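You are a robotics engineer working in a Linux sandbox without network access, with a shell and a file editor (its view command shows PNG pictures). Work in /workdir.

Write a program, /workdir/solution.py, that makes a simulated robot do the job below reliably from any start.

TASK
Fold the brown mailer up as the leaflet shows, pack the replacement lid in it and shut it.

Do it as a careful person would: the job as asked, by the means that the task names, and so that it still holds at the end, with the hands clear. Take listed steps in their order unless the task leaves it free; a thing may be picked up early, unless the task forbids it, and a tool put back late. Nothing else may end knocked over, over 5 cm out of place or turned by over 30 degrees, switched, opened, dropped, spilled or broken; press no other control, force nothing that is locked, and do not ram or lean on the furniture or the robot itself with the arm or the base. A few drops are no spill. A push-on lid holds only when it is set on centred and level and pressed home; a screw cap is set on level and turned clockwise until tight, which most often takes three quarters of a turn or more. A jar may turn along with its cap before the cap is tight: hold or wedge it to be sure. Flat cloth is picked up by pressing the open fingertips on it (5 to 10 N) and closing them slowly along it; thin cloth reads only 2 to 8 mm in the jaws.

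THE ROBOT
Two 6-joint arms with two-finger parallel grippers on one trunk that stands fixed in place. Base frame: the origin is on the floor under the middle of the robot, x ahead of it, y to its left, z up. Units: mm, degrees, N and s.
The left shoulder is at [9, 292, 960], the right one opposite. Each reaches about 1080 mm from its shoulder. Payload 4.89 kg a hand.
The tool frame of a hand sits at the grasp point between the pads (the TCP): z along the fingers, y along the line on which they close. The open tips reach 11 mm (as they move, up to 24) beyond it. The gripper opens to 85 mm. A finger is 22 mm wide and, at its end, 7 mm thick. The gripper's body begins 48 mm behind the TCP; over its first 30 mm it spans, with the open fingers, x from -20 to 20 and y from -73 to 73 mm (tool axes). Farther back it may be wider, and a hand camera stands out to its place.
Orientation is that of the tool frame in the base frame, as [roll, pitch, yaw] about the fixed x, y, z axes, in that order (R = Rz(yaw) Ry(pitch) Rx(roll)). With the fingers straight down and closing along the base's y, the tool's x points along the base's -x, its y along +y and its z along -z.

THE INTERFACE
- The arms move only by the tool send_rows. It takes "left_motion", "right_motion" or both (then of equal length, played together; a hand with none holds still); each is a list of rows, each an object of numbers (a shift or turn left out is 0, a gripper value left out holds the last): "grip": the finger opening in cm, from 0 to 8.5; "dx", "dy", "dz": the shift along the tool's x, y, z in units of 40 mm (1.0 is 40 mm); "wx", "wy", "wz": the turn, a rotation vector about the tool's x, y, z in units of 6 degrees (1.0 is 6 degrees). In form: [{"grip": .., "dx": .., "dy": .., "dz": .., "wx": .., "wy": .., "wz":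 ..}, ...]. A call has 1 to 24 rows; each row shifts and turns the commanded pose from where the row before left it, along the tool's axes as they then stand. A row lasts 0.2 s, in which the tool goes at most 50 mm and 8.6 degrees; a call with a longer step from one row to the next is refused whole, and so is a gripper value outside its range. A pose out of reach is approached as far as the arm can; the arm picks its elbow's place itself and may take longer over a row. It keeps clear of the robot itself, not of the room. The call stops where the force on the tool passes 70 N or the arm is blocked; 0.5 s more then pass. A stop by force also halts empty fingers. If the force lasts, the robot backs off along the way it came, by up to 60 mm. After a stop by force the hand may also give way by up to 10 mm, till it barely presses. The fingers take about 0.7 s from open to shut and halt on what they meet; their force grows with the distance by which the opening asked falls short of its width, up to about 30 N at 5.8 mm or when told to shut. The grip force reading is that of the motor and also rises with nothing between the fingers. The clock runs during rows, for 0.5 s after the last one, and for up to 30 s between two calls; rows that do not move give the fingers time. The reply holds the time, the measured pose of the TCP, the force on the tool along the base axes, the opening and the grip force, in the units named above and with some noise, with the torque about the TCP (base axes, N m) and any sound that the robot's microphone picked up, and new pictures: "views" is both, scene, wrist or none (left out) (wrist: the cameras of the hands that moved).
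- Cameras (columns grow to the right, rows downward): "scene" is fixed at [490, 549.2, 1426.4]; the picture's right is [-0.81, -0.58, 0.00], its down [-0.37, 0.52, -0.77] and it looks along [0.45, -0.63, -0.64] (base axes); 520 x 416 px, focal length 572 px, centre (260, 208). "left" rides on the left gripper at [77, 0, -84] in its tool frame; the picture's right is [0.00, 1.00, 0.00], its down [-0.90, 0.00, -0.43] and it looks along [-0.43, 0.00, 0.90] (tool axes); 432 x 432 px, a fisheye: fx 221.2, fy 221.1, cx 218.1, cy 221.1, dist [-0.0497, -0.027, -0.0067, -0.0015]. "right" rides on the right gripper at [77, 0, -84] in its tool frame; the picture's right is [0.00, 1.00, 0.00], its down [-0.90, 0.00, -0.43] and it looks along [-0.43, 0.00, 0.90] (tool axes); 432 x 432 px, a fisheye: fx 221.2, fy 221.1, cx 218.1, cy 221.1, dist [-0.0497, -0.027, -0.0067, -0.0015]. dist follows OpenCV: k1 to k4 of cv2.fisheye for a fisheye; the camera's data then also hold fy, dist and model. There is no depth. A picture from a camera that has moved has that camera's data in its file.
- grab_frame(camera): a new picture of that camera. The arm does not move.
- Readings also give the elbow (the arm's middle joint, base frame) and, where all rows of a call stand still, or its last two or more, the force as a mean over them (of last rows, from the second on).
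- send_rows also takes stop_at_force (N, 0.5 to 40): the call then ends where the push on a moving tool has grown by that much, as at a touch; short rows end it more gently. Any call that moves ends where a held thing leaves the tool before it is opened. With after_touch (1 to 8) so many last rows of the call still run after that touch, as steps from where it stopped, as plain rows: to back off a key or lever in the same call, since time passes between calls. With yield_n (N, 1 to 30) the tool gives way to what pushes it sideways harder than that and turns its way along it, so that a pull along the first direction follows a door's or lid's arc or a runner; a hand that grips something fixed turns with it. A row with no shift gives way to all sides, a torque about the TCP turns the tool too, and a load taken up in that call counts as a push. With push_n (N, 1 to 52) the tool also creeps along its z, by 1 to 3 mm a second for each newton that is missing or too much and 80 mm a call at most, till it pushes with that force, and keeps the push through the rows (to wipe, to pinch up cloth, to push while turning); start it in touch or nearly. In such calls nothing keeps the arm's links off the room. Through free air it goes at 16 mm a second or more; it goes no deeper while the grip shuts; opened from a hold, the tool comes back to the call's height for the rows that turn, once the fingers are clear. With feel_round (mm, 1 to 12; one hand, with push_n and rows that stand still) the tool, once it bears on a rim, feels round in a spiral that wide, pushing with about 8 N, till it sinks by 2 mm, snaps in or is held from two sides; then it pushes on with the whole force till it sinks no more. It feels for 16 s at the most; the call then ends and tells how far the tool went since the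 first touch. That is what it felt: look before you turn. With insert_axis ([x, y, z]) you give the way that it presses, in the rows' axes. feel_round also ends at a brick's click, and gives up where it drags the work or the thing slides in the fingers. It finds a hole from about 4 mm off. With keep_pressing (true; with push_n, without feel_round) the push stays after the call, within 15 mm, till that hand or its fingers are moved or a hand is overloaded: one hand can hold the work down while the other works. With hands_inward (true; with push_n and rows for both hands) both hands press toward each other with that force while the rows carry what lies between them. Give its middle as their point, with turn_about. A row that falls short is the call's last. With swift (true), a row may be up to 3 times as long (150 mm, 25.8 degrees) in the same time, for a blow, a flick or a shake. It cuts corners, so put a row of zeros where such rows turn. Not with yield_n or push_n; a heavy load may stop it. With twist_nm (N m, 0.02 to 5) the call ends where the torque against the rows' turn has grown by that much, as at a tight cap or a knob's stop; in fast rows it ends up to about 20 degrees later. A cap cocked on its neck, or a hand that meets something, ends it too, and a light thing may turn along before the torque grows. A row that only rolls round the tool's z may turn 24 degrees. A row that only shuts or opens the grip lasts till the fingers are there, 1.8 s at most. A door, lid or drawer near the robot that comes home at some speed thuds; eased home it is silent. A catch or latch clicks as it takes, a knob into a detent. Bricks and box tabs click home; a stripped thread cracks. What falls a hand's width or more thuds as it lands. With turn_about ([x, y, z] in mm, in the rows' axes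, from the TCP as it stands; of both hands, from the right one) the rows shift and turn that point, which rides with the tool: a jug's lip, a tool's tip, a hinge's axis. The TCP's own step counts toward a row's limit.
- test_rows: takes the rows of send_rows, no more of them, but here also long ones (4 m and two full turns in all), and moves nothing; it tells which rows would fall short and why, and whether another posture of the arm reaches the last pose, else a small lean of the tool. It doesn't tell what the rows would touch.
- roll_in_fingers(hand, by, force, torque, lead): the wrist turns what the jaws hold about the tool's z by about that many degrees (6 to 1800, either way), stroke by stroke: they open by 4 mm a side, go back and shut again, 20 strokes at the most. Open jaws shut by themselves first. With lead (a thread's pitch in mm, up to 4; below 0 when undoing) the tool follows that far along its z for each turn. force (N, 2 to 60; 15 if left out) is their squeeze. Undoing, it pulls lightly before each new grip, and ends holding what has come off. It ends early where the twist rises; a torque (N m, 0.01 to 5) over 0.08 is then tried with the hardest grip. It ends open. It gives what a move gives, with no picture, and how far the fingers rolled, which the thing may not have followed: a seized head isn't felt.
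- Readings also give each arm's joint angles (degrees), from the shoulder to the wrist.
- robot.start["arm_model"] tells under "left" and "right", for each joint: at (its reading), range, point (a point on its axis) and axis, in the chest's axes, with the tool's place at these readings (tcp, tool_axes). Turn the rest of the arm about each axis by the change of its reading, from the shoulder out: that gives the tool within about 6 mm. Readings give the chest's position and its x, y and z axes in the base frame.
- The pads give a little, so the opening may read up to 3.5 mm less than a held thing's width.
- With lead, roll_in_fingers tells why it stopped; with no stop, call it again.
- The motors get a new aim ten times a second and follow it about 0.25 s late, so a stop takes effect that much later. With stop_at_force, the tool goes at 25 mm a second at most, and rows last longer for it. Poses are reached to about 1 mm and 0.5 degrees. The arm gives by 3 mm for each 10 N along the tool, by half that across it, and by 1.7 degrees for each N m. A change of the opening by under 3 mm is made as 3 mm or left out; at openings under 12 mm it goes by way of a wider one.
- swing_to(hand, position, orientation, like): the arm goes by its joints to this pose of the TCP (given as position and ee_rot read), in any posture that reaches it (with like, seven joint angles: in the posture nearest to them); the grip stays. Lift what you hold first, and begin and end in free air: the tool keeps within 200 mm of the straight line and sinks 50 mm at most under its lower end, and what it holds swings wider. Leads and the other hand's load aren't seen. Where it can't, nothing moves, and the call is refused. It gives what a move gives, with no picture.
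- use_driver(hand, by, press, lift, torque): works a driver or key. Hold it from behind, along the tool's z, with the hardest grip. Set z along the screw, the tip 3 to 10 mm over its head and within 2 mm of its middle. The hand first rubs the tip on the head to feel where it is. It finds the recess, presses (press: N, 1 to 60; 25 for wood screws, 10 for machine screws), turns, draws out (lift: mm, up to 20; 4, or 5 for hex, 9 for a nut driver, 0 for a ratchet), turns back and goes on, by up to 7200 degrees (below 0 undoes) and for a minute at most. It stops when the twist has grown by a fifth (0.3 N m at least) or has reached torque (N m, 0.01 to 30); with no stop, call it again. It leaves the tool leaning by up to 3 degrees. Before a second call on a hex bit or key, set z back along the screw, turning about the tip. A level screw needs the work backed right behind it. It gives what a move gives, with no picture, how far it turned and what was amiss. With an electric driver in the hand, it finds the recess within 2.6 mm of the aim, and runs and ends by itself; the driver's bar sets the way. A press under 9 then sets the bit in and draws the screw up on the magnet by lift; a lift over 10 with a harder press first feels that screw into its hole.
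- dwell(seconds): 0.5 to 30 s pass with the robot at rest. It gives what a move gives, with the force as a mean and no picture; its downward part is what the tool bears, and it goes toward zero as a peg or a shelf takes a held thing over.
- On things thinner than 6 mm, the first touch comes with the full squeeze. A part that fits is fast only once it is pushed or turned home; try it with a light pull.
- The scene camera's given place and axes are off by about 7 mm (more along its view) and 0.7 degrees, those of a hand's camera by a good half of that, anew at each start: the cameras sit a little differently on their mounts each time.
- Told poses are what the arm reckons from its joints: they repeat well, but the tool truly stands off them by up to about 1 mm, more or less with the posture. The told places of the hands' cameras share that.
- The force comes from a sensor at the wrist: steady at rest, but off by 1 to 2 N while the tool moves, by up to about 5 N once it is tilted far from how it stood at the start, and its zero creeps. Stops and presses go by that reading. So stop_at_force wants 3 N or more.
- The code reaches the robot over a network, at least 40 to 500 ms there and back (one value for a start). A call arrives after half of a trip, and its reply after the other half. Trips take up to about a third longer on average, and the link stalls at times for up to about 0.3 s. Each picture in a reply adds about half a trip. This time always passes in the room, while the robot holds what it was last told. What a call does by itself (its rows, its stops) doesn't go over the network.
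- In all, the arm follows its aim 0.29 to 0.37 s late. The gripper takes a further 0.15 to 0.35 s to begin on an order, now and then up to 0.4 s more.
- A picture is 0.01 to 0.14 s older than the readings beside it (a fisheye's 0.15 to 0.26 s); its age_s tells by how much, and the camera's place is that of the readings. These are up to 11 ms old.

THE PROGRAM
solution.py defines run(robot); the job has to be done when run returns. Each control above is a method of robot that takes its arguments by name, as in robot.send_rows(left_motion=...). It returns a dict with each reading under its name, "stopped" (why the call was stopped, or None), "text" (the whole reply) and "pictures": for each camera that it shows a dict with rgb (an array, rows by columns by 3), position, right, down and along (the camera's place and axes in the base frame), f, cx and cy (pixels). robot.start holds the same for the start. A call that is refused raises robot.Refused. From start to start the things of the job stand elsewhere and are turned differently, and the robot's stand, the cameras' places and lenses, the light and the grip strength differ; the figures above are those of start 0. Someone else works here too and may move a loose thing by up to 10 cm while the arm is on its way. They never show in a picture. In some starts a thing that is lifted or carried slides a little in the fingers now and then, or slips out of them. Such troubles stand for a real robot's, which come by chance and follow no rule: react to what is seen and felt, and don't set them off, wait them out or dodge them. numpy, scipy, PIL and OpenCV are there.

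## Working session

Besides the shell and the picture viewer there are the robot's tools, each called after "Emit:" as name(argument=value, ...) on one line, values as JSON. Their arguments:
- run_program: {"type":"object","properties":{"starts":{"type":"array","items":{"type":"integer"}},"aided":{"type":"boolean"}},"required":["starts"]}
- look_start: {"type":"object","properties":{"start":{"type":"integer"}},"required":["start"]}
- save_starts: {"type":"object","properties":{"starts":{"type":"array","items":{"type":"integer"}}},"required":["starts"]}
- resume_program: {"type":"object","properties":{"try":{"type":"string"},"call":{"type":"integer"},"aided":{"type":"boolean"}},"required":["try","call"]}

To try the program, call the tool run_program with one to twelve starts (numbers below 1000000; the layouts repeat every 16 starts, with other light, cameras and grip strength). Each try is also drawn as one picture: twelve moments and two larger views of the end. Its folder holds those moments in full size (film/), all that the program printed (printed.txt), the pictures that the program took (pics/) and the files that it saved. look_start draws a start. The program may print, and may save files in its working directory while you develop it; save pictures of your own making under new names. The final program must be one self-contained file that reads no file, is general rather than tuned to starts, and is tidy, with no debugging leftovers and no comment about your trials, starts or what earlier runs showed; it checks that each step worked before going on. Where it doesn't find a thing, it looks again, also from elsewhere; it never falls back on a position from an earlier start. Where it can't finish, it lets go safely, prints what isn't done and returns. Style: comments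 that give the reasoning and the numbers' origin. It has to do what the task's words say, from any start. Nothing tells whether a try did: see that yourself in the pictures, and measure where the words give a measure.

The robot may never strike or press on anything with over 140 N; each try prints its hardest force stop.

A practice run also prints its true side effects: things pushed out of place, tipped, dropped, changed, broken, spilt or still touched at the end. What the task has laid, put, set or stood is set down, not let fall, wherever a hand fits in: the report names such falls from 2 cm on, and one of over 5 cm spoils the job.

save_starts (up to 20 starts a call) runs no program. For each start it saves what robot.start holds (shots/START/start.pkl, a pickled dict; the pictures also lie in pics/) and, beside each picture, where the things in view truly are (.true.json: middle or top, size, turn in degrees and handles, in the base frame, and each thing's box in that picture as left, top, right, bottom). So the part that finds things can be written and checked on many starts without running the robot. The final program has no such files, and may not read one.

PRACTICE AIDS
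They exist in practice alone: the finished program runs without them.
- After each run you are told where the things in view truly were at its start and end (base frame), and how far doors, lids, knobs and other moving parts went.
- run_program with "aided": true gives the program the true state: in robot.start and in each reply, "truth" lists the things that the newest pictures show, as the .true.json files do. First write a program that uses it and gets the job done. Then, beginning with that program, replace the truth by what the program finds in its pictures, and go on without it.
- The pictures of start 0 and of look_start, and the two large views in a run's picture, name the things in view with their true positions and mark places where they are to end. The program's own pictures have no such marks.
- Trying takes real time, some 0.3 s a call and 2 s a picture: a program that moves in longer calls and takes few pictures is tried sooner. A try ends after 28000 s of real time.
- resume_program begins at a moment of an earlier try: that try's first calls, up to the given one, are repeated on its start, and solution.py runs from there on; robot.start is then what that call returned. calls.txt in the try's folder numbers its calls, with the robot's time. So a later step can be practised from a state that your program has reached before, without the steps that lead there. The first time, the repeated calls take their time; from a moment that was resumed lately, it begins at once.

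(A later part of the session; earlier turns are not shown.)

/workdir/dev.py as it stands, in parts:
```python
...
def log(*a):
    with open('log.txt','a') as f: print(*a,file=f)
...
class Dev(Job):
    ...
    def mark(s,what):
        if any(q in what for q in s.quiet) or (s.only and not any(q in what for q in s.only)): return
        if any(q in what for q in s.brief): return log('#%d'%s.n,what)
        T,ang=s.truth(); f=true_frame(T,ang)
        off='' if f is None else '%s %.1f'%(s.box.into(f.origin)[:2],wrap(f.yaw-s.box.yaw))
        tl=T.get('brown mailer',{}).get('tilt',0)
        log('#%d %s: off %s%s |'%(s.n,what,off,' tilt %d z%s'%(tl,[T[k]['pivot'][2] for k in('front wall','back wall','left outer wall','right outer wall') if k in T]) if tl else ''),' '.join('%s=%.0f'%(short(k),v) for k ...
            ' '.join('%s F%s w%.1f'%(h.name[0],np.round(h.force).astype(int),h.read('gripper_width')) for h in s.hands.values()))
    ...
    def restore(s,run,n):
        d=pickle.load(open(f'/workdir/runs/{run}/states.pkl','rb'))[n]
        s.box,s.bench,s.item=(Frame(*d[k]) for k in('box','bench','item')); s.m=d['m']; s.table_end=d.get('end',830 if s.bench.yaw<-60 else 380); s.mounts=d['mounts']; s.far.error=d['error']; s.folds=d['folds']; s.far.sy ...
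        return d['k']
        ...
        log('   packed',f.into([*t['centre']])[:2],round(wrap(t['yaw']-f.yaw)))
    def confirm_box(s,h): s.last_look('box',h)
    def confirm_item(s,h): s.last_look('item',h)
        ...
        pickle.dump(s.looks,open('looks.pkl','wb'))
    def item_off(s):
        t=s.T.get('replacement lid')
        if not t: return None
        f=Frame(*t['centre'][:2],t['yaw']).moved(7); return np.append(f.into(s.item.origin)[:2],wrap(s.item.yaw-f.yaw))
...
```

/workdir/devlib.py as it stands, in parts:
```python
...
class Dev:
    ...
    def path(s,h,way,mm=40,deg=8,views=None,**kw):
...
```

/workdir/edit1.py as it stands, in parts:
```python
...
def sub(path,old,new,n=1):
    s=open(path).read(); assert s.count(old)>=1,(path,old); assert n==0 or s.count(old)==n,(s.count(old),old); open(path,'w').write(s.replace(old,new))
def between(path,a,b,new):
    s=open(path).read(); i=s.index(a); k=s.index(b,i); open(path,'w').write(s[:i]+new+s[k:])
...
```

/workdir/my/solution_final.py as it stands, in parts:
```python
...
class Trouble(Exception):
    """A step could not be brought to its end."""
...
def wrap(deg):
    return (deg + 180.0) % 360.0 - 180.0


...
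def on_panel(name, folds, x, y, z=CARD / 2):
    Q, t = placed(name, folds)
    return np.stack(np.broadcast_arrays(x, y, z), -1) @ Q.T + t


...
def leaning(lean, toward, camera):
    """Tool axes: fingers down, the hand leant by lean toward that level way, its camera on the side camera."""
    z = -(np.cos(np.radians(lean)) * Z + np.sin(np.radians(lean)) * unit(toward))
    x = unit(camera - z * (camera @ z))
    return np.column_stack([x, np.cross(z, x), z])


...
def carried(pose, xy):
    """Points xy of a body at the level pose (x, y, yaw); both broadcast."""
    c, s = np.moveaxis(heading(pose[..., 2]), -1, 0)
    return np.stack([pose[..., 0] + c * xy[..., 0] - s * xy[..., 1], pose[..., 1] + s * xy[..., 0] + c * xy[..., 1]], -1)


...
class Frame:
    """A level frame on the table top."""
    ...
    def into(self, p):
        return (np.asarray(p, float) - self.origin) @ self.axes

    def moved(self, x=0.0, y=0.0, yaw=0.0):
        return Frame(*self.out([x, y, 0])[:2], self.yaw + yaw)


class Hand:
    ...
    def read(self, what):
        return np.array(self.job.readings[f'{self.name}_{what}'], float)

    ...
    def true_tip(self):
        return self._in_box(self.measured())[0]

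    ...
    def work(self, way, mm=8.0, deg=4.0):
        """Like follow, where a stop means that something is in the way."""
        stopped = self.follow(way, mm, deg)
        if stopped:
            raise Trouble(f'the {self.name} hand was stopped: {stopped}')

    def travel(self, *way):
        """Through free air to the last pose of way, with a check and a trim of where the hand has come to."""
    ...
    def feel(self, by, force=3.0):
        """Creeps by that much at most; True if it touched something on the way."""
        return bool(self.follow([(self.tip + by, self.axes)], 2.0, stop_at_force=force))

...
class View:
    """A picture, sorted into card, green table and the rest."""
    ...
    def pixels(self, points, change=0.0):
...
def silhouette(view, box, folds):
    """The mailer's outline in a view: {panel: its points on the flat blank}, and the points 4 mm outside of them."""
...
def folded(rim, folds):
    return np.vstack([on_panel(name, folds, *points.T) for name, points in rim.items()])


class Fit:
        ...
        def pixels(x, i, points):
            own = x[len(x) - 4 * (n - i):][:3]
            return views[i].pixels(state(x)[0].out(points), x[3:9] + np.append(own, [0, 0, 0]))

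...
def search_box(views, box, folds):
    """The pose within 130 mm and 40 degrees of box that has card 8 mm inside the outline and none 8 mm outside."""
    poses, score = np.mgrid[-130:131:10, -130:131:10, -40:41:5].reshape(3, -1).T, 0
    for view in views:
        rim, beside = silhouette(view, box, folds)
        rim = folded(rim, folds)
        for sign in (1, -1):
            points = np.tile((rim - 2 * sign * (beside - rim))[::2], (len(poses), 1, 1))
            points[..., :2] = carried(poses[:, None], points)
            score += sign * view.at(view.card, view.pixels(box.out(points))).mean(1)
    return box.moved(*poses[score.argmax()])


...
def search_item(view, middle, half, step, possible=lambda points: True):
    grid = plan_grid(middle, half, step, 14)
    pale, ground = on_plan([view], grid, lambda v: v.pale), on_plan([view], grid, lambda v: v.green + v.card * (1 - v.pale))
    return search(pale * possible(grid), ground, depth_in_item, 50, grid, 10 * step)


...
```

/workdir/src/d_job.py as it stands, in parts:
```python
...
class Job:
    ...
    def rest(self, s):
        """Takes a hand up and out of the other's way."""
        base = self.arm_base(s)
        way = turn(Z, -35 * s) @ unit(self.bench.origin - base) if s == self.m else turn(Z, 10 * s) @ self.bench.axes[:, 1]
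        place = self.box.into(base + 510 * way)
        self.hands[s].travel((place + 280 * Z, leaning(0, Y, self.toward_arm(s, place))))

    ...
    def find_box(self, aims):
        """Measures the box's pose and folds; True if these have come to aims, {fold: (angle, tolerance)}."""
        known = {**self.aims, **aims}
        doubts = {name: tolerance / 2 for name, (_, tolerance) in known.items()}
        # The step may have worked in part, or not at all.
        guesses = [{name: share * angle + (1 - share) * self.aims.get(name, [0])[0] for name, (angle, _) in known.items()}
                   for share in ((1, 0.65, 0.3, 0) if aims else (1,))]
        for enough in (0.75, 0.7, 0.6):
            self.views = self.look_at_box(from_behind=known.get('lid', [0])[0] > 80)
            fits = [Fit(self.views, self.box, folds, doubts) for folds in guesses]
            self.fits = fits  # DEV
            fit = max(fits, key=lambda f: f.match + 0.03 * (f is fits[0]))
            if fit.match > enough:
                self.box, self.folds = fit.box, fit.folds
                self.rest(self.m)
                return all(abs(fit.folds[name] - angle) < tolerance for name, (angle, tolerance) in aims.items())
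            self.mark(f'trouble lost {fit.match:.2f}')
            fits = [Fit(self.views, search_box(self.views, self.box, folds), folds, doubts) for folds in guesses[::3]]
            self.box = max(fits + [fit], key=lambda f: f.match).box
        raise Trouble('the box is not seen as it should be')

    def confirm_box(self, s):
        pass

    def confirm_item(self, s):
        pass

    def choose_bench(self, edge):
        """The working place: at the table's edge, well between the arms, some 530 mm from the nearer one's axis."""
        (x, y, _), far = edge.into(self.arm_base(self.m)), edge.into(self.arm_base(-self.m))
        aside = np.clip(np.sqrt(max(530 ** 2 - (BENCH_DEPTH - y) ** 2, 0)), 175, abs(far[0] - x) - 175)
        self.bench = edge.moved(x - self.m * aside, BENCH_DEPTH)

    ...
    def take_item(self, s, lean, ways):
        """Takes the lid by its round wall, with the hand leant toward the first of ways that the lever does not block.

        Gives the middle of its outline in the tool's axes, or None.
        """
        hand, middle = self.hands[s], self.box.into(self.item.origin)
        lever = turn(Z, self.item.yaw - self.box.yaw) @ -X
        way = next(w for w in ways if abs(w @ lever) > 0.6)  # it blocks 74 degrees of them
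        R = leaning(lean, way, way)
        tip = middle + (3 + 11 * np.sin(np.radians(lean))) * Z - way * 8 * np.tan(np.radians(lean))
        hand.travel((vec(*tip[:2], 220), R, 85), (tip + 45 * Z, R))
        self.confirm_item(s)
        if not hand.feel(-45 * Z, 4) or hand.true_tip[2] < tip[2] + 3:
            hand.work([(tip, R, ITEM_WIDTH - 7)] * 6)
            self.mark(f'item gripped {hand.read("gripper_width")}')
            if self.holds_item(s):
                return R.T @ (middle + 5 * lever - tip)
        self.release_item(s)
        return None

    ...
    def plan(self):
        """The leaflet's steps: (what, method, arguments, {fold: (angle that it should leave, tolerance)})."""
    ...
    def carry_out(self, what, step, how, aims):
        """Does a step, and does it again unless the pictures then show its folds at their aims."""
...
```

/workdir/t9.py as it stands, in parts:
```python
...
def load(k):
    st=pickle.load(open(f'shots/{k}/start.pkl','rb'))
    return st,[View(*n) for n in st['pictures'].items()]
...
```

```bash
cd /workdir; cat src/a_geo.py src/b_motion.py src/b2_push.py
```

```text
"""Fold a roll-end mailer from its flat blank, pack the replacement lid and shut it.

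Box frame: origin on the table under the middle of the base panel, x to the right,
y from the front wall to the lid, z up.  Units are mm, degrees and N.
"""
import re

import cv2
import numpy as np
from scipy.optimize import least_squares
from scipy.spatial.transform import Rotation

X, Y, Z = np.eye(3)
TABLE = 740.0  # height of the table top


class Trouble(Exception):
    """A step could not be brought to its end."""


def vec(*v):
    return np.array(v, float)


def unit(v):
    return np.asarray(v, float) / np.linalg.norm(v)


def turn(axis, deg):
    return cv2.Rodrigues(unit(axis) * np.radians(deg))[0]


def wrap(deg):
    return (deg + 180.0) % 360.0 - 180.0


def steps(a, b, step):
    """From a to b, both included, in equal steps no longer than step."""
    return np.linspace(a, b, int(np.ceil(abs(b - a) / step)) + 1)


# ---------------------------------------------------------------- the blank

CARD = 3.0  # thickness; the creases turn about its middle
FRONT_Y, BACK_Y, LID_Y, FLAP_Y, FLAP_END = -56.5, 56.5, 114.7, 224.3, 276.0
SIDE_X, EAR_X, WING_X, TOP_X, INNER_X = 93.3, 89.8, 81.8, 151.4, 158.2


def _mirrored(half):
    return half + [(-x, y) for x, y in half[::-1]]


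def _panels():
    """name: (parent, point on the crease, way out from it, convex outline), all as the blank lies flat.

    The outlines were measured on rectified close-ups of the blank.  A side's panels are named (part, +-1).
    """
    p = {
        'base': (None, None, None, _mirrored([(SIDE_X, FRONT_Y), (SIDE_X, BACK_Y)])),
        'front': ('base', (0, FRONT_Y), -Y, _mirrored([(90.5, -114.8), (90.5, FRONT_Y)])),
        'back': ('base', (0, BACK_Y), Y, _mirrored([(90.5, BACK_Y), (90.5, LID_Y)])),
        'lid': ('back', (0, LID_Y), Y, _mirrored([(83.2, LID_Y), (83.2, FLAP_Y)])),
        'flap': ('lid', (0, FLAP_Y), Y, _mirrored([(77.7, FLAP_Y), (77.7, 252), (75.9, 261.2), (70.7, 269),
                                                   (62.9, 274.2), (53.7, FLAP_END)])),
    }
    ear = [(EAR_X, 59), (140.5, 59), (143, 62), (143, 96.6), (118, 111), (EAR_X, 112.5)]
    wing = [(WING_X, 116.3), (95, 120), (106.5, 128), (120, 143.6), (131.6, 163.3), (131.6, 200.6), (WING_X, 218.1)]
    for s in (1, -1):
        def side(outline, f=1):
            return [(s * x, f * y) for x, y in outline]

        def strip(x0, y0, x1, y1):
            return side([(x0, -y0), (x1, -y1), (x1, y1), (x0, y0)])

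        p['front ear', s] = ('front', (s * EAR_X, -86), s * X, side(ear, -1))
        p['back ear', s] = ('back', (s * EAR_X, 86), s * X, side(ear))
        p['wing', s] = ('lid', (s * WING_X, 167), s * X, side(wing))
        p['outer', s] = ('base', (s * SIDE_X, 0), s * X, strip(SIDE_X, 57.7, TOP_X, 57.7))
        p['top', s] = (('outer', s), (s * TOP_X, 0), s * X, strip(TOP_X, 53.6, INNER_X, 53.5))
        p['inner', s] = (('top', s), (s * INNER_X, 0), s * X, strip(INNER_X, 53.5, 214.7, 51))
    return p


PANELS = _panels()


def placed(name, folds):
    """(Q, t) such that Q @ p + t is where the flat blank's point p of that panel is at these fold angles."""
    parent, point, out, _ = PANELS[name]
    if parent is None:
        return np.eye(3), np.zeros(3)
    Q, t = placed(parent, folds)
    own, pivot = turn(np.cross(out, Z), folds.get(name, 0.0)), vec(*point, CARD / 2)
    return Q @ own, Q @ (pivot - own @ pivot) + t


def on_panel(name, folds, x, y, z=CARD / 2):
    Q, t = placed(name, folds)
    return np.stack(np.broadcast_arrays(x, y, z), -1) @ Q.T + t


def depth_in(outline, xy):
    """How far the points lie inside a convex outline; below 0 outside."""
    a = np.asarray(outline, float)
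    edge = np.roll(a, -1, 0) - a
    normal = edge[:, ::-1] * [-1, 1] / np.linalg.norm(edge, axis=1)[:, None]
    normal *= np.sign(normal[0] @ (a.mean(0) - a[0]))
    return (xy @ normal.T - (a * normal).sum(1)).min(-1)


# ---------------------------------------------------------------- the gripper

def tip_length(opening):
    """How far the fingertips stand beyond the TCP: they swing on links of 57 mm."""
    return np.sqrt(57.15 ** 2 - (opening / 2 - 5) ** 2) - 33.3


def finger_points(opening):
    """Points on the long edges of the fingers' last 45 mm, in tool axes from the middle between the tips."""
    back = np.arange(0, 45, 0.5)
    thick = np.interp(back, [0, 5, 8, 38, 48], [6.5, 7, 13, 13, 30])
    wide = np.interp(back, [0, 2, 38, 45], [9.5, 11, 11, 13.5])
    return np.vstack([np.column_stack([sx * wide, sy * (opening / 2 + f * thick), -back])
                      for sx in (-1, 0, 1) for sy in (-1, 1) for f in (0, 1)])


def leaning(lean, toward, camera):
    """Tool axes: fingers down, the hand leant by lean toward that level way, its camera on the side camera."""
    z = -(np.cos(np.radians(lean)) * Z + np.sin(np.radians(lean)) * unit(toward))
    x = unit(camera - z * (camera @ z))
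    return np.column_stack([x, np.cross(z, x), z])


def pushing(name, folds, R, x, y):
    """Where the shut tips stand when they are under the point x, y of a panel and the fingers just bear on it."""
    Q, _ = placed(name, folds)
    points = finger_points(0) @ (Q.T @ R).T
    over = depth_in(PANELS[name][3], points[:, :2] + [x, y]) > 0
    return on_panel(name, folds, x, y, -points[over, 2].max())


# ---------------------------------------------------------------- moving the hands

class Frame:
    """A level frame on the table top."""

    def __init__(self, x=0.0, y=0.0, yaw=0.0):
        self.origin, self.yaw, self.axes = vec(x, y, TABLE), float(yaw), turn(Z, yaw)

    def out(self, p):
        return np.asarray(p, float) @ self.axes.T + self.origin

    def into(self, p):
        return (np.asarray(p, float) - self.origin) @ self.axes

    def moved(self, x=0.0, y=0.0, yaw=0.0):
        return Frame(*self.out([x, y, 0])[:2], self.yaw + yaw)


class Hand:
    """One arm.  Its poses are those of the middle between the fingertips, in the job's current box frame."""

    def __init__(self, job, name):
        self.job, self.name = job, name
        self.opening = min(85.0, self.read('gripper_width'))
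        self.error = np.zeros(3)  # by how much this arm's told places differ from the other's
        self.sync()

    def read(self, what):
        return np.array(self.job.readings[f'{self.name}_{what}'], float)

    def measured(self):
        return self.read('position') - self.error, Rotation.from_euler('xyz', self.read('ee_rot'), degrees=True).as_matrix()

    def sync(self):
        """Rows are relative; an unloaded arm is where it was told to be, so its reading renews the bookkeeping."""
        self.aim = self.measured()

    def _in_box(self, pose):
        p, R = pose
        return self.job.box.into(p + R[:, 2] * tip_length(self.opening)), self.job.box.axes.T @ R

    @property
    def tip(self):
        return self._in_box(self.aim)[0]

    @property
    def axes(self):
        return self._in_box(self.aim)[1]

    @property
    def true_tip(self):
        return self._in_box(self.measured())[0]

    @property
    def force(self):
        return self.read('ft_force') @ self.job.box.axes

    def send(self, rows, **options):
        return self.job.note(self.job.robot.send_rows(**{f'{self.name}_motion': rows}, **options))

    def follow(self, way, mm=8.0, deg=4.0, carrying=False, **options):
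        """Goes through the (tip, axes[, opening]) of way at mm and deg a row; tells why it stopped, if it did."""
        box, (p, R), opening = self.job.box, self.aim, self.opening
        rows, after = [], []
        for k, (tip, axes, *grip) in enumerate(way):
            least = 1 + int(abs(grip[0] - opening) ** 0.5 * 0.7) if grip else 1  # rows that the fingers need
            opening = grip[0] if grip else opening
            R_end = box.axes @ axes
            p_end = box.out(tip) - R_end[:, 2] * tip_length(opening)
            spin = Rotation.from_matrix(R.T @ R_end).as_rotvec()
            n = max(least, int(np.ceil(max(np.linalg.norm(p_end - p) / mm, np.degrees(np.linalg.norm(spin)) / deg))))
            shift = (p_end - p) / n
            for _ in range(n):
                row = dict(zip(('dx', 'dy', 'dz', 'wx', 'wy', 'wz'),
                               map(float, [*R.T @ shift / 40, *np.degrees(spin) / n / 6])))
                if grip:
                    row['grip'] = opening / 10
                p, R = p + shift, R @ Rotation.from_rotvec(spin / n).as_matrix()
                rows.append(row)
                after.append(((p, R), opening, k))
        for i in range(0, len(rows), 24):
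            stopped = self.send(rows[i:i + 24], **options)['stopped']
            row = re.search(r'row (\d+)', stopped or '')
            self.aim, self.opening, k = after[i + int(row.group(1)) - 1 if row else min(i + 24, len(rows)) - 1]
            if stopped:
                self.sync()
                if 'left the tool' in stopped and not carrying:  # card that has only brushed the pads
                    return self.follow(way[k:], mm, deg, **options)
                return stopped
        return None

    def work(self, way, mm=8.0, deg=4.0):
        """Like follow, where a stop means that something is in the way."""
        stopped = self.follow(way, mm, deg)
        if stopped:
            raise Trouble(f'the {self.name} hand was stopped: {stopped}')

    def travel(self, *way):
        """Through free air to the last pose of way, with a check and a trim of where the hand has come to."""
        tip, axes = way[-1][:2]
        self.work([*way, (tip, axes)], 40, 8)
        for _ in range(3):
            self.sync()
            off = np.linalg.norm(self.tip - tip)
            if off < 0.5:
                return
            self.work([(tip, axes)] * 2, 20, 4)
        self.sync()
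        if np.linalg.norm(self.tip - tip) > 3:
            raise Trouble(f'the {self.name} hand cannot reach its place')

    def shift(self, by, mm=8.0):
        self.work([(self.tip + by, self.axes)], mm)

    def grip(self, opening):
        self.send([{'grip': opening / 10}] * 4)
        self.opening = opening
        return float(self.read('gripper_width'))

    def feel(self, by, force=3.0):
        """Creeps by that much at most; True if it touched something on the way."""
        return bool(self.follow([(self.tip + by, self.axes)], 2.0, stop_at_force=force))

    def bear(self, way, force, limit):
        """Steps along way until the resting hand pushes that much harder; False if limit mm did not get it there."""
        before, gone = self.force, 0.0
        while gone < limit:
            missing = force - (before - self.force) @ way
            if missing < 0.6:
                return True
            step = min(0.45 * missing, 3.0)  # the arm and fingers give by about 0.45 mm a newton
            self.shift(step * way)
            gone += step
        return False

    def pressing_way(self):
        """The arm is stiffest along the tool: a leaning hand has to creep a little backward to push straight down."""
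        return unit(-Z - 0.25 * self.axes[:, 2] * [1, 1, 0])

    def press(self, force):
        """Bears down with that force until this hand is moved again."""
        way = self.axes.T @ self.pressing_way()
        self.send([{}] * 5, push_n=force, keep_pressing=True, insert_axis=[float(v) for v in way])
        self.sync()


# ---------------------------------------------------------------- sliding the flat blank

def depth_in_blank(xy):
    return np.max([depth_in(panel[3], xy) for panel in PANELS.values()], 0)


def outline_points(step):
    """Points about step apart on the flat blank's outer edge, and the outward normals there."""
    points, normals = [], []
    for panel in PANELS.values():
        corners = np.array(panel[3], float)
        for a, b in zip(corners, np.roll(corners, -1, 0)):
            n = max(1, round(np.linalg.norm(b - a) / step))
            out = unit((b - a)[::-1] * [1, -1])
            out *= np.sign(out @ (a - corners.mean(0)))
            for p in a + np.outer((np.arange(n) + 0.5) / n, b - a):
                if depth_in_blank(p + 5 * out) < -1:
                    points.append(p)
                    normals.append(out)
    return np.array(points), np.array(normals)


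RIM = outline_points(25)[0]
SHEET = np.mgrid[-219:220:6, -117:280:6].reshape(2, -1).T.astype(float)
SHEET = SHEET[depth_in_blank(SHEET) > -1]
MIDDLE = SHEET.mean(0)  # centre of weight, and so of the table's friction
SPREAD = np.linalg.norm(SHEET - MIDDLE, axis=1).mean()  # friction's mean lever about that centre

# Places on straight edges where a fingertip has room: x, y and the heading of the inward normal (right half).
_EDGES = [(0, FLAP_END, 270), (38, FLAP_END, 270), (108, 208.9, 251), (131.6, 182, 180), (143, 82, 180),
          (190, 52.1, 268), (214.7, 0, 180), (190, -52.1, 92), (143, -82, 180), (72, -114.8, 90), (30, -114.8, 90)]
EDGES = _EDGES + [(-x, y, 180 - a) for x, y, a in _EDGES[1:]]


def heading(deg):
    return np.stack([np.cos(np.radians(deg)), np.sin(np.radians(deg))], -1)


def carried(pose, xy):
    """Points xy of a body at the level pose (x, y, yaw); both broadcast."""
    c, s = np.moveaxis(heading(pose[..., 2]), -1, 0)
    return np.stack([pose[..., 0] + c * xy[..., 0] - s * xy[..., 1], pose[..., 1] + s * xy[..., 0] + c * xy[..., 1]], -1)


def chained(pose, step):
    return np.concatenate([carried(pose, step), (pose[..., 2] + step[..., 2])[..., None]], -1)


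def slide(edge, skew, length):
    """The blank's step when a fingertip that sticks to an edge pushes it that far, skew degrees off the normal.

    Sliding friction lets a body shift along the force and spin by the torque over SPREAD squared.
    """
    lever, force = vec(*edge[:2]) - MIDDLE, heading(edge[2] + skew)
    spin = (lever[0] * force[1] - lever[1] * force[0]) / SPREAD ** 2 + 1e-9
    angle = spin * length / np.linalg.norm(force + spin * vec(-lever[1], lever[0]))
    pivot = MIDDLE + vec(-force[1], force[0]) / spin
    return np.append(pivot - carried(vec(0, 0, np.degrees(angle)), pivot), np.degrees(angle))


# Skews stay well inside the 20 degrees at which a fingertip slips on card.
PUSHES = [(e, k, n) for e in EDGES for k in (-11, 0, 11) for n in (2, 4, 6, 9, 13, 18, 25, 35, 50, 70, 95, 125, 160)]
PUSH_STEPS = np.array([[slide(e, k, n * part) for part in (0.5, 1)] for e, k, n in PUSHES])
PUSH_POINTS = np.array([e[:2] for e, _, _ in PUSHES], float)


def off_goal(pose):
    """Distance from the working place; along the table's edge it matters least."""
    return np.sqrt((pose[..., 0] / 5) ** 2 + pose[..., 1] ** 2 + (2.7 * pose[..., 2]) ** 2)


def gap_to_blank(pose, point):
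    """Distance from a point to the flat blank at each pose."""
    back = np.concatenate([np.zeros_like(pose[..., :2]), -pose[..., 2:]], -1)
    local = carried(back, point - pose[..., :2])
    return np.linalg.norm(local[..., None, :] - RIM, axis=-1).min(-1)


def plan_push(pose, allowed):
    """The first of the up to three pushes that end nearest to the pose (0, 0, 0); allowed(pose) masks PUSHES."""
    best, beam = (np.inf, None), [(pose, None, 0.0)]
    for _ in range(3):
        found = []
        for start, first, spent in beam:
            ends = chained(start, PUSH_STEPS[:, 1])
            # A push is worth about 2 mm, and a tenth of its way goes wrong.
            cost = spent + 2 + 0.02 * np.array([n for _, _, n in PUSHES])
            total = np.where(allowed(start), off_goal(ends) + cost, np.inf)
            for edge in np.split(np.arange(len(PUSHES)), len(EDGES)):
                for i in edge[np.argsort(total[edge])[:3]]:
                    if np.isfinite(total[i]):
                        found.append((total[i], ends[i], i if first is None else first, cost[i]))
        found.sort(key=lambda f: f[0])
        if found and found[0][0] < best[0]:
            best = (found[0][0], found[0][2])
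        beam = [f[1:] for f in found[:60]]
    return best[1]
```

```bash
cd /workdir; cat > t20.py <<'E'
import sys,glob,pickle,time
sys.path.insert(0,'/workdir')
for f in sorted(glob.glob('/workdir/src/*.py')): exec(compile(open(f).read(),f,'exec'))
np.set_printoptions(precision=1, suppress=True, linewidth=200)
def scores(views, box, folds):
    poses, score = np.mgrid[-130:131:10, -130:131:10, -40:41:5].reshape(3, -1).T, 0
    for view in views:
        rim, beside = silhouette(view, box, folds)
        rim = folded(rim, folds)
        for sign in (1, -1):
            points = np.tile((rim - 2 * sign * (beside - rim))[::2], (len(poses), 1, 1))
            points[..., :2] = carried(poses[:, None], points)
            score += sign * view.at(view.card, view.pixels(box.out(points))).mean(1)
    return poses,score
for r in sorted(glob.glob('runs/094_*')):
    L=pickle.load(open(r+'/looks.pkl','rb'))
    print(r)
    for l in L:
        v=View(*l['view']); box=Frame(*l['box']); item=Frame(*l['item'])
        if l['what']=='item':
            f,sc=search_item(v,item.origin,160,2)
            print('   item',l['k'],v.name,round(float(sc),2),item.into(f.origin)[:2],round(wrap(f.yaw-item.yaw)))
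        else:
            poses,sc=scores([v],box,l['folds']); i=sc.argmax(); z=sc[(poses==0).all(1)][0]
            # pretend it was believed 60 mm off
            b2=box.moved(40,40,0); p2,s2=scores([v],b2,l['folds']); z2=s2[(poses==0).all(1)][0]
            print('   box',l['k'],v.name,'%.2f %.2f'%(z,sc[i]),poses[i],'| moved %.2f %.2f'%(z2,s2.max()),p2[s2.argmax()])
E
python t20.py 2>&1 | head -150
```

```text
runs/094_start248
   item 0 left 1.8 [ 4.3 -1. ] 20
   box 0 right 0.83 0.83 [0 0 0] | moved 0.20 0.81 [-40 -40   0]
   box 1 left 0.80 0.80 [0 0 0] | moved 0.06 0.80 [-40 -40   0]
   box 2 right 0.73 0.73 [0 0 0] | moved 0.10 0.76 [-40 -40   0]
   box 3 right 0.73 0.73 [  0 -10   0] | moved -0.01 0.73 [-40 -40   0]
   box 4 right 0.72 0.72 [0 0 0] | moved 0.03 0.72 [-40 -40   0]
   box 5 left 0.76 0.76 [0 0 0] | moved -0.01 0.73 [-40 -40   0]
   box 6 right 0.73 0.73 [0 0 0] | moved 0.02 0.66 [-50 -40  -5]
   box 7 right 0.86 0.86 [0 0 0] | moved -0.02 0.84 [-40 -40   0]
   box 8 right 0.70 0.71 [  0 -10   0] | moved 0.07 0.72 [-40 -40   0]
   box 9 right 0.71 0.71 [  0 -10   0] | moved 0.00 0.72 [-40 -40   0]
   box 10 right 0.86 0.86 [0 0 0] | moved 0.01 0.83 [-40 -40   0]
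   item 11 left 1.61 [ 6.2 10.5] 0
   box 12 left 0.99 0.99 [0 0 0] | moved 0.02 0.90 [-40 -40   0]
   box 13 left 0.99 0.99 [0 0 0] | moved 0.01 0.98 [-40 -40   0]
runs/094_start249
   item 0 left 1.8 [-5.   3.9] 0
   box 0 right 0.80 0.80 [0 0 0] | moved 0.20 0.78 [-40 -40   0]
   box 1 left 0.82 0.82 [0 0 0] | moved 0.07 0.81 [-40 -40   0]
   box 2 right 0.72 0.72 [0 0 0] | moved 0.09 0.71 [-40 -40   0]
   box 3 right 0.71 0.71 [0 0 0] | moved -0.06 0.69 [-40 -40   0]
   box 4 right 0.69 0.69 [0 0 0] | moved 0.01 0.72 [-40 -40   0]
   box 5 left 0.72 0.72 [0 0 0] | moved -0.02 0.73 [-40 -40   0]
   box 6 right 0.68 0.69 [10  0  5] | moved 0.01 0.67 [-40 -40   0]
   box 7 right 0.80 0.80 [0 0 0] | moved -0.01 0.78 [-40 -40   0]
   box 8 right 0.69 0.69 [0 0 0] | moved 0.11 0.66 [-40 -40   0]
   box 9 right 0.71 0.74 [0 0 5] | moved -0.00 0.70 [-40 -40   0]
   box 10 right 0.82 0.82 [0 0 0] | moved 0.03 0.79 [-40 -40   0]
   item 11 left 1.5 [-7.9 -9.9] 0
   box 12 left 0.97 0.97 [0 0 0] | moved 0.00 0.86 [-40 -40   0]
   box 13 left 0.99 0.99 [0 0 0] | moved 0.01 0.97 [-40 -40   0]
runs/094_start250
   box 0 right 0.78 0.78 [0 0 0] | moved 0.29 0.78 [-40 -40   0]
   box 1 left 0.80 0.80 [0 0 0] | moved 0.14 0.79 [-40 -40   0]
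   box 2 left 0.69 0.69 [0 0 0] | moved 0.09 0.72 [-40 -40   0]
   box 3 right 0.64 0.65 [  0 -10   0] | moved 0.04 0.64 [-40 -40   0]
   box 4 right 0.68 0.68 [0 0 0] | moved 0.05 0.64 [-40 -40   0]
   box 5 left 0.78 0.78 [0 0 0] | moved -0.05 0.74 [-40 -40   0]
   box 6 left 0.75 0.75 [0 0 0] | moved 0.03 0.73 [-40 -40   0]
   box 7 right 0.67 0.67 [0 0 0] | moved 0.05 0.64 [-40 -40   0]
   box 8 left 0.69 0.69 [0 0 0] | moved 0.12 0.70 [-40 -50   0]
   box 9 right 0.63 0.63 [0 0 0] | moved 0.07 0.65 [-40 -40   0]
   box 10 right 0.74 0.74 [0 0 0] | moved 0.06 0.71 [-40 -40   0]
   item 11 right 1.68 [-6.4 -7.7] 0
   box 12 left 0.96 0.96 [0 0 0] | moved -0.02 0.90 [-40 -40   0]
   box 13 left 0.99 0.99 [0 0 0] | moved 0.01 0.96 [-40 -40   0]
runs/094_start251
   box 0 right 0.77 0.77 [0 0 0] | moved 0.27 0.76 [-40 -40   0]
   box 1 left 0.80 0.80 [0 0 0] | moved 0.10 0.80 [-40 -40   0]
   box 2 left 0.72 0.72 [0 0 0] | moved 0.11 0.74 [-40 -40   0]
   box 3 right 0.67 0.67 [0 0 0] | moved 0.03 0.64 [-40 -40   0]
   box 4 right 0.62 0.63 [  0 -10   0] | moved 0.07 0.60 [-40 -40   0]
   box 5 left 0.77 0.77 [0 0 0] | moved 0.01 0.75 [-40 -40   0]
   box 6 left 0.76 0.76 [0 0 0] | moved 0.08 0.72 [-40 -40   0]
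   box 7 right 0.64 0.64 [0 0 0] | moved 0.03 0.65 [-40 -40   0]
   box 8 left 0.71 0.71 [0 0 0] | moved 0.12 0.71 [-40 -40   0]
   box 9 right 0.65 0.65 [0 0 0] | moved 0.05 0.66 [-40 -40   0]
   box 10 right 0.69 0.69 [  0 -10   0] | moved 0.03 0.69 [-40 -50   0]
   item 11 right 1.6 [ -2.7 -96.3] -140
   item 11 right 1.62 [-3.9  4.6] 0
   box 12 left 0.98 0.98 [0 0 0] | moved 0.03 0.89 [-40 -40   0]
   box 13 left 0.99 0.99 [0 0 0] | moved 0.02 0.95 [-40 -40   0]
runs/094_start252
   box 0 right 0.73 0.73 [0 0 0] | moved 0.30 0.76 [-40 -40   0]
   box 1 left 0.83 0.83 [0 0 0] | moved 0.11 0.82 [-40 -40   0]
   box 2 left 0.74 0.74 [0 0 0] | moved 0.11 0.75 [-40 -40   0]
   box 3 right 0.64 0.64 [0 0 0] | moved 0.02 0.62 [-40 -40   0]
   box 4 right 0.64 0.64 [0 0 0] | moved 0.05 0.61 [-40 -40   0]
   box 5 left 0.79 0.79 [0 0 0] | moved -0.04 0.76 [-40 -40   0]
   box 6 left 0.77 0.77 [0 0 0] | moved 0.10 0.77 [-40 -40   0]
   box 7 right 0.68 0.68 [0 0 0] | moved 0.03 0.66 [-40 -40   0]
   box 8 left 0.75 0.75 [0 0 0] | moved 0.10 0.75 [-40 -40   0]
   box 9 right 0.65 0.65 [0 0 0] | moved 0.07 0.62 [-40 -40   0]
   box 10 right 0.73 0.73 [0 0 0] | moved 0.04 0.69 [-40 -50   0]
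   item 11 right 1.69 [-6.5  6.1] 0
   box 12 left 0.96 0.96 [0 0 0] | moved 0.00 0.88 [-40 -40   0]
   box 13 left 0.99 0.99 [0 0 0] | moved 0.01 0.96 [-40 -40   0]
runs/094_start253
   item 0 left 1.78 [-3.5 -2. ] -20
   box 0 right 0.82 0.82 [0 0 0] | moved 0.16 0.81 [-40 -40   0]
   box 1 left 0.79 0.79 [0 0 0] | moved 0.08 0.76 [-40 -40   0]
   box 2 right 0.75 0.75 [0 0 0] | moved 0.09 0.75 [-40 -40   0]
   box 3 right 0.73 0.73 [0 0 0] | moved -0.03 0.74 [-40 -40   0]
   box 4 right 0.73 0.73 [0 0 0] | moved 0.02 0.72 [-40 -40   0]
   box 5 left 0.73 0.73 [0 0 0] | moved -0.09 0.70 [-40 -40   0]
   box 6 right 0.71 0.72 [-10   0  -5] | moved 0.02 0.69 [-50 -40  -5]
   box 7 right 0.85 0.85 [0 0 0] | moved 0.03 0.82 [-40 -40   0]
   box 8 right 0.71 0.71 [0 0 0] | moved 0.08 0.72 [-40 -40   0]
   box 9 right 0.73 0.73 [0 0 0] | moved -0.06 0.71 [-40 -40   0]
   box 10 right 0.83 0.83 [0 0 0] | moved 0.01 0.84 [-40 -40   0]
   item 11 left 1.56 [-28.5  65.7] 0
   item 11 left 1.55 [-10.8  -6.6] 20
   box 12 left 0.99 0.99 [0 0 0] | moved -0.02 0.89 [-40 -40   0]
   box 13 left 1.00 1.00 [0 0 0] | moved 0.01 0.98 [-40 -40   0]
runs/094_start254
   item 0 left 1.85 [ 4.5 -0.3] -20
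   box 0 right 0.81 0.81 [ 0 10  0] | moved 0.24 0.84 [-40 -30   0]
   box 1 left 0.80 0.80 [0 0 0] | moved 0.09 0.79 [-40 -40   0]
   box 2 right 0.75 0.75 [0 0 0] | moved 0.09 0.73 [-40 -40   0]
   box 3 right 0.78 0.78 [0 0 0] | moved 0.01 0.75 [-40 -40   0]
   box 4 right 0.78 0.78 [0 0 0] | moved 0.02 0.71 [-40 -40   0]
   box 5 left 0.77 0.77 [0 0 0] | moved -0.02 0.75 [-40 -40   0]
   box 6 right 0.74 0.74 [0 0 0] | moved 0.06 0.72 [-50 -40   0]
   box 7 right 0.88 0.88 [0 0 0] | moved -0.00 0.83 [-40 -40   0]
   box 8 right 0.73 0.73 [0 0 0] | moved 0.11 0.75 [-40 -40   0]
   box 9 right 0.73 0.73 [0 0 0] | moved -0.01 0.72 [-40 -40   0]
   box 10 right 0.85 0.85 [0 0 0] | moved 0.04 0.84 [-40 -40   0]
   item 11 left 1.48 [-15.4   4.7] 0
   box 12 left 0.97 0.97 [0 0 0] | moved 0.00 0.87 [-40 -40   0]
   box 13 left 0.99 0.99 [0 0 0] | moved 0.00 0.98 [-40 -40   0]
runs/094_start255
   box 0 right 0.78 0.78 [0 0 0] | moved 0.27 0.79 [-40 -30   0]
   box 1 left 0.76 0.76 [0 0 0] | moved 0.07 0.76 [-40 -40   0]
   box 2 left 0.61 0.61 [0 0 0] | moved 0.05 0.61 [-40 -40   0]
   box 3 right 0.72 0.72 [0 0 0] | moved 0.02 0.68 [-30 -40   0]
   box 4 right 0.70 0.70 [0 0 0] | moved 0.00 0.69 [-40 -40   0]
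   box 5 left 0.74 0.74 [0 0 0] | moved -0.05 0.70 [-40 -40   0]
   box 6 left 0.69 0.69 [0 0 0] | moved -0.05 0.67 [-40 -40   0]
   box 7 right 0.70 0.70 [0 0 0] | moved 0.01 0.69 [-40 -40   0]
   box 8 left 0.66 0.66 [0 0 0] | moved 0.13 0.68 [-40 -50   0]
   box 9 right 0.67 0.67 [0 0 0] | moved 0.04 0.67 [-40 -40   0]
   box 10 right 0.79 0.79 [0 0 0] | moved -0.03 0.80 [-40 -40   0]
   item 11 right 1.67 [-7.   1.7] -20
   box 12 left 0.96 0.96 [0 0 0] | moved 0.03 0.83 [-40 -40   0]
   box 13 left 1.00 1.00 [0 0 0] | moved 0.01 0.98 [-40 -40   0]
```

```bash
cd /workdir; cat edit1.py; cat > e.py <<'E'
from edit1 import *
sub(V,'''    """The pose within 130 mm and 40 degrees of box that has card 8 mm inside the outline and none 8 mm outside."""
''','''    """The pose within 130 mm and 40 degrees of box that has card 8 mm inside the outline and none 8 mm outside.

    Also gives the share of the outline that this explains over and above box itself.
    """
''')
sub(V,'''    return box.moved(*poses[score.argmax()])
''','''    return box.moved(*poses[score.argmax()]), (score.max() - score[len(score) // 2]) / len(views)
''')
sub(J,'search_box(self.views, self.box, folds), folds, doubts)','search_box(self.views, self.box, folds)[0], folds, doubts)')
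between(J,'    def confirm_box(self, s):','    def choose_bench(','''    def confirm_box(self, s):
        """A last look from the hand that is about to touch the box, as someone may have moved it meanwhile."""
        if search_box([self.view(self.hands[s].name)], self.box, self.folds)[1] > 0.2:
            raise Trouble('the box has been moved')

    def item_in_place(self, s):
        """The same for the replacement lid; from so near, its height blurs its place by up to 16 mm."""
        item, score = search_item(self.view(self.hands[s].name), self.item.origin, 160, 2)
        return score < 1.3 or np.linalg.norm(item.origin - self.item.origin) < 25

''')
sub(J,'''        self.confirm_item(s)
        if not hand.feel(-45 * Z, 4) or hand.true_tip[2] < tip[2] + 3:
''','''        if self.item_in_place(s) and (not hand.feel(-45 * Z, 4) or hand.true_tip[2] < tip[2] + 3):
''')
E
python e.py; grep -n "def confirm_box" -A14 src/d_job.py; python - <<'E'
import re
s=open('/workdir/dev.py').read()
a=s.index('    def confirm_box(s,h)'); b=s.index('    def item_off(s)')
s=s[:a]+'''    def item_in_place(s,h):
        r=super().item_in_place(h)
        if not r: log('   item not in place')
        return r
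'''+s[b:]
open('/workdir/dev.py','w').write(s)
E
grep -n "DONE\|READY" runs/094_start248/log.txt | cut -c1-150;  grep -n "DONE\|READY" runs/094_start250/log.txt | cut -c1-150
```

```text
import re
def sub(path,old,new,n=1):
    s=open(path).read(); assert s.count(old)>=1,(path,old); assert n==0 or s.count(old)==n,(s.count(old),old); open(path,'w').write(s.replace(old,new))
def between(path,a,b,new):
    s=open(path).read(); i=s.index(a); k=s.index(b,i); open(path,'w').write(s[:i]+new+s[k:])
V,J='src/c_vision.py','src/d_job.py'
156:    def confirm_box(self, s):
157-        """A last look from the hand that is about to touch the box, as someone may have moved it meanwhile."""
158-        if search_box([self.view(self.hands[s].name)], self.box, self.folds)[1] > 0.2:
159-            raise Trouble('the box has been moved')
160-
161-    def item_in_place(self, s):
162-        """The same for the replacement lid; from so near, its height blurs its place by up to 16 mm."""
163-        item, score = search_item(self.view(self.hands[s].name), self.item.origin, 160, 2)
164-        return score < 1.3 or np.linalg.norm(item.origin - self.item.origin) < 25
165-
166-    def choose_bench(self, edge):
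167-        """The working place: at the table's edge, well between the arms, some 530 mm from the nearer one's axis."""
168-        (x, y, _), far = edge.into(self.arm_base(self.m)), edge.into(self.arm_base(-self.m))
169-        aside = np.clip(np.sqrt(max(530 ** 2 - (BENCH_DEPTH - y) ** 2, 0)), 175, abs(far[0] - x) - 175)
170-        self.bench = edge.moved(x - self.m * aside, BENCH_DEPTH)
24:#183 READY bench [558.4 326.2 740. ] -44.98833659748933
25:#270 DONE 0 raising the ba | m 0.94 0.56 0.54 0.55 | err [-3.  -0.3  0. ] | bench [ 5.2 -2.6  0.4] | back=89(89) lid=-7(-6) flap=3(3) Lbe=-24(-25) 
26:#313 DONE 1 raising the fr | m 0.86 0.87 0.74 0.74 | err [-2.9 -0.1  0. ] | bench [ 4.9 -1.6  0.8] | front=88(87) Lfe=-13(-13) Rfe=-13(-13)
27:#362 DONE 2 folding the fi | m 0.92 0.91 0.87 0.85 | err [-3.  -0.3  0.1] | bench [ 4.4 -1.2  0.7] | Rfe=88(90) Rbe=90(92) front=79(79) back=79(78)
28:#437 DONE 3 folding the ot | m 0.95 0.95 0.92 0.89 | err [-3.  -0.5  0. ] | bench [ 4.7 -1.2  0.4] | Lfe=87(85) Lbe=92(87) front=89(88) back=90(90)
29:#484 DONE 4 raising a side | m 0.95 0.95 0.95 0.94 | err [-3.  -0.4  0. ] | bench [ 4.4 -0.5  0.1] | Lo=46(46)
30:#530 DONE 5 raising a side | m 0.92 0.92 0.92 0.92 | err [-3.1 -0.1 -0. ] | bench [ 4.5 -0.4  1.1] | Ro=47(46)
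32:#610 DONE 6 rolling a side | m 0.88 0.89 0.71 0.72 | err [-2.8 -1.  -0. ] | bench [ 4.6 -1.8  1. ] | Ro=90(90) Rt=95(94) Ri=85(86) front=88(87) bac
34:#678 DONE 7 rolling a side | m 0.88 0.87 0.76 0.71 | err [-2.6 -1.4  0.1] | bench [ 4.1 -3.4  1.4] | Lo=89(90) Lt=94(93) Li=85(86) front=91(89) bac
35:#723 DONE 8 folding a wing | m 0.89 0.85 0.85 0.77 | err [-2.8 -0.2  0.2] | bench [ 4.  -1.8  1.6] | Rw=97(96)
36:#765 DONE 9 folding a wing | m 0.88 0.83 0.81 0.78 | err [-2.8 -0.6  0.3] | bench [ 4.4 -1.7  1.6] | Lw=98(95)
37:#817 DONE 10 folding the tu | m 0.91 0.91 0.84 0.83 | err [-3.  -0.   0.1] | bench [ 2.5 35.3  1.5] | lid=-4(-6) flap=53(55)
43:#879 DONE 11 packing the re | m 0.91 | err [-3.  -0.5  0. ] | bench [ 2.7 35.1  1.4] | 
44:#905 DONE 12 lowering the l | m 0.89 0.90 0.61 0.61 | err [-3.1  0.   0.1] | bench [ 1.7 39.8  1.6] | lid=50(51) flap=67(66)
45:#957 DONE 13 tucking the fl | m 0.87 0.88 0.78 0.64 | err [-4.2 -0.8  0.1] | bench [ 0.5 37.6  1.6] | lid=89(92) flap=80(88)
20:#179 READY bench [624.9 246.1 740. ] -89.8878325270454
21:#270 DONE 0 raising the ba | m 0.93 0.57 0.53 0.52 | err [-1.8 -1.1  0.2] | bench [ 1.3 -0.8  0. ] | back=88(88) lid=-11(-12) flap=3(4) Lbe=-24(-25
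22:#315 DONE 1 raising the fr | m 0.88 0.88 0.75 0.73 | err [-1.6 -1.1  0.2] | bench [ 0.8 -0.3  0.3] | front=88(88) Lfe=-12(-13) Rfe=-13(-13)
23:#362 DONE 2 folding the fi | m 0.92 0.91 0.88 0.84 | err [-1.6 -1.1  0.2] | bench [ 0.8 -0.4  0.3] | Rfe=87(90) Rbe=90(90) front=79(79) back=77(77)
24:#435 DONE 3 folding the ot | m 0.95 0.95 0.92 0.88 | err [-1.8 -1.4  0.2] | bench [ 0.1 -1.4  0.1] | Lfe=87(87) Lbe=93(89) front=86(86) back=89(89)
25:#473 DONE 4 raising a side | m 0.94 0.94 0.94 0.94 | err [-1.7 -1.2  0.2] | bench [-0.6 -1.3 -0.5] | Lo=45(45)
26:#514 DONE 5 raising a side | m 0.93 0.93 0.93 0.93 | err [-1.8 -1.2 -0. ] | bench [-0.9 -1.2 -0.1] | Ro=49(47)
28:#588 DONE 6 rolling a side | m 0.90 0.89 0.72 0.73 | err [-1.6 -1.3  0. ] | bench [ 0.3 -2.2  0.4] | Ro=89(90) Rt=95(93) Ri=85(86) front=87(87) bac
30:#654 DONE 7 rolling a side | m 0.88 0.88 0.76 0.70 | err [-1.7 -1.8  0.3] | bench [-1.6 -3.2  0.5] | Lo=89(90) Lt=95(94) Li=85(86) front=90(89) bac
31:#702 DONE 8 folding a wing | m 0.88 0.84 0.84 0.77 | err [-1.4 -2.   0.4] | bench [-1.2 -4.1  0.7] | Rw=96(96)
32:#745 DONE 9 folding a wing | m 0.86 0.83 0.80 0.80 | err [-1.3 -1.6  0.5] | bench [-1.9 -3.9  0.7] | Lw=99(96)
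33:#792 DONE 10 folding the tu | m 0.92 0.91 0.84 0.84 | err [-1.8 -1.4  0.1] | bench [-3.6 34.2  1.2] | lid=-4(-5) flap=52(54)
39:#850 DONE 11 packing the re | m 0.91 | err [-1.7 -1.7  0. ] | bench [-3.5 33.8  1.2] | 
40:#875 DONE 12 lowering the l | m 0.89 0.89 0.61 0.59 | err [-1.7 -0.7  0.2] | bench [-3.9 39.6  1.4] | lid=51(51) flap=67(66)
41:#927 DONE 13 tucking the fl | m 0.83 0.76 0.76 0.70 | err [-2.3 -1.3  0.4] | bench [-4.5 38.1  1.8] | lid=89(92) flap=77(88)
```

```bash
cd /workdir; cat >> dev.py <<'E'
def shove(j,dx,dy,dyaw,k):
    """test helper: really displaces the box while the job's belief stays."""
    j.aims={}
    for st in j.plan()[:k]: j.aims.update(st[3])
    old=j.box; hand,R=j.near,leaning(0,Y,j.m*X)
    tip=on_panel('front',j.folds,j.m*30,FRONT_Y-24)
    hand.travel((tip+150*Z,R,40),(tip,R)); hand.work([(tip,R,0)]*2)
    j.box=old.moved(dx,dy,dyaw); hand.work([(tip,R)]*2,5,2)
    hand.work([(hand.tip,R,40),(hand.tip+150*Z,R)],20); j.box=old; j.rest(j.m); j.mark('shoved')
E
cat > solution.py <<'E'
import sys; sys.path.insert(0,'/workdir')
from dev import *
def run(robot):
    j=Dev(robot); k=j.restore('094_start248',313); j.only=('trouble','shoved')
    shove(j,-40,70,12,k)
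    j.k=k; j.views=[j.view('scene')]
    for st in j.plan()[k:k+2]: j.carry_out(*st)
    shove(j,50,60,-15,k+2)
    for st in j.plan()[k+2:k+4]: j.carry_out(*st)
E
```

```text
(no output)
```

Emit:
resume_program(try="094_start248", call=313, aided=true)

```text
start 248: the program ran to its end; ended at 1270 s after 362 calls; force stops 0; side effects: none; picture: runs/095_start248/film.png
truly, at the start (base frame, mm): brown mailer middle [469.0, 646.0, 741.0], turned -37.0 degrees; replacement lid middle [594.0, 353.0, 756.0], turned 47.0 degrees; brown mailer inside top [471.0, 649.0, 743.0], turned -37.0 degrees; brown mailer left inner wall middle [320.0, 759.0, 741.0], turned to 0.0 degrees (shut 90.0, open 0.0); brown mailer left wall top middle [345.0, 739.0, 741.0], turned to 0.0 degrees (shut 90.0, open 0.0); brown mailer left outer wall middle [371.0, 720.0, 741.0], turned to -0.0 degrees (shut 90.0, open 0.0); brown mailer left front ear middle [326.0, 648.0, 741.0], turned to -0.0 degrees (shut 90.0, open 0.0); brown mailer left back ear middle [428.0, 782.0, 741.0], turned to 0.0 degrees (shut 90.0, open 0.0); brown mailer left lid wing middle [489.0, 844.0, 741.0], turned to 0.0 degrees (shut 90.0, open 0.0); brown mailer front wall middle [417.0, 578.0, 741.0], turned to 0.0 degrees (shut 90.0, open 0.0); brown mailer back wall middle [520.0, 714.0, 741.0], turned to -0.0 degrees (shut 90.0, open 0.0); brown mailer lid middle [571.0, 781.0, 741.0], turned to -0.0 degrees (shut 90.0, open 0.0); brown mailer tuck flap middle [619.0, 845.0, 741.0], turned to -0.0 degrees (shut 90.0, open 0.0); brown mailer right outer wall middle [567.0, 572.0, 741.0], turned to -0.0 degrees (shut 90.0, open 0.0); brown mailer right front ear middle [510.0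, 510.0, 741.0], turned to -0.0 degrees (shut 90.0, open 0.0); brown mailer right back ear middle [611.0, 644.0, 741.0], turned to 0.0 degrees (shut 90.0, open 0.0)
truly, at the end (base frame, mm): brown mailer middle [560.0, 324.0, 741.0], turned -45.0 degrees; replacement lid middle [913.0, 369.0, 756.0], turned 47.0 degrees; brown mailer inside top [563.0, 327.0, 743.0], turned -45.0 degrees; brown mailer left lid wing middle [538.0, 448.0, 854.0], turned to 0.0 degrees (shut 90.0, open 0.0); brown mailer tuck flap middle [620.0, 384.0, 932.0], turned to 2.8 degrees (shut 90.0, open 0.0); brown mailer left inner wall middle [442.0, 444.0, 797.0], turned to -0.0 degrees (shut 90.0, open 0.0); brown mailer lid middle [610.0, 374.0, 853.0], turned to -7.2 degrees (shut 90.0, open 0.0); brown mailer left wall top middle [460.0, 426.0, 778.0], turned to -0.0 degrees (shut 90.0, open 0.0); brown mailer left back ear middle [520.0, 413.0, 771.0], turned to 86.9 degrees (shut 90.0, open 0.0); brown mailer left outer wall middle [478.0, 408.0, 759.0], turned to 36.4 degrees (shut 90.0, open 0.0); brown mailer left front ear middle [471.0, 368.0, 770.0], turned to 81.6 degrees (shut 90.0, open 0.0); brown mailer back wall middle [602.0, 365.0, 771.0], turned to 86.4 degrees (shut 90.0, open 0.0); leaflet middle [790.0, 833.0, 873.0], turned -63.0 degrees; brown mailer right lid wing middle [683.0, 300.0, 854.0], turned to 0.0 degrees (shut 90.0, open 0.0); brown mailer front wall middle [519.0, 284.0, 770.0], turned to 87.4 degrees (shut 90.0, open 0.0); brown mailer right front ear middle [600.0, 237.0, 770.0], turned to 88.8 degrees (shut 90.0, open 0.0)
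truly, parts that move: brown mailer left inner wall turns from 90 (shut) to 0 (open) degrees: 0 at the start, 0 to 0 on the way, -0 at the end; brown mailer left wall top turns from 90 (shut) to 0 (open) degrees: 0 at the start, 0 to 0 on the way, -0 at the end; brown mailer left outer wall turns from 90 (shut) to 0 (open) degrees: -0 at the start, -0 to 82.7 on the way, 36.4 at the end; brown mailer left front ear turns from 90 (shut) to 0 (open) degrees: -0 at the start, -27.9 to 143.9 on the way, 81.6 at the end; brown mailer left back ear turns from 90 (shut) to 0 (open) degrees: 0 at the start, -48.6 to 146.6 on the way, 86.9 at the end; brown mailer left lid wing turns from 90 (shut) to 0 (open) degrees: 0 at the start, 0 to 0 on the way, 0 at the end; brown mailer front wall turns from 90 (shut) to 0 (open) degrees: 0 at the start, -0.5 to 146.8 on the way, 87.4 at the end; brown mailer back wall turns from 90 (shut) to 0 (open) degrees: -0 at the start, -0 to 152 on the way, 86.4 at the end
While folding the first ears in: the box has been moved.
While raising a side wall: the box has been moved.
```

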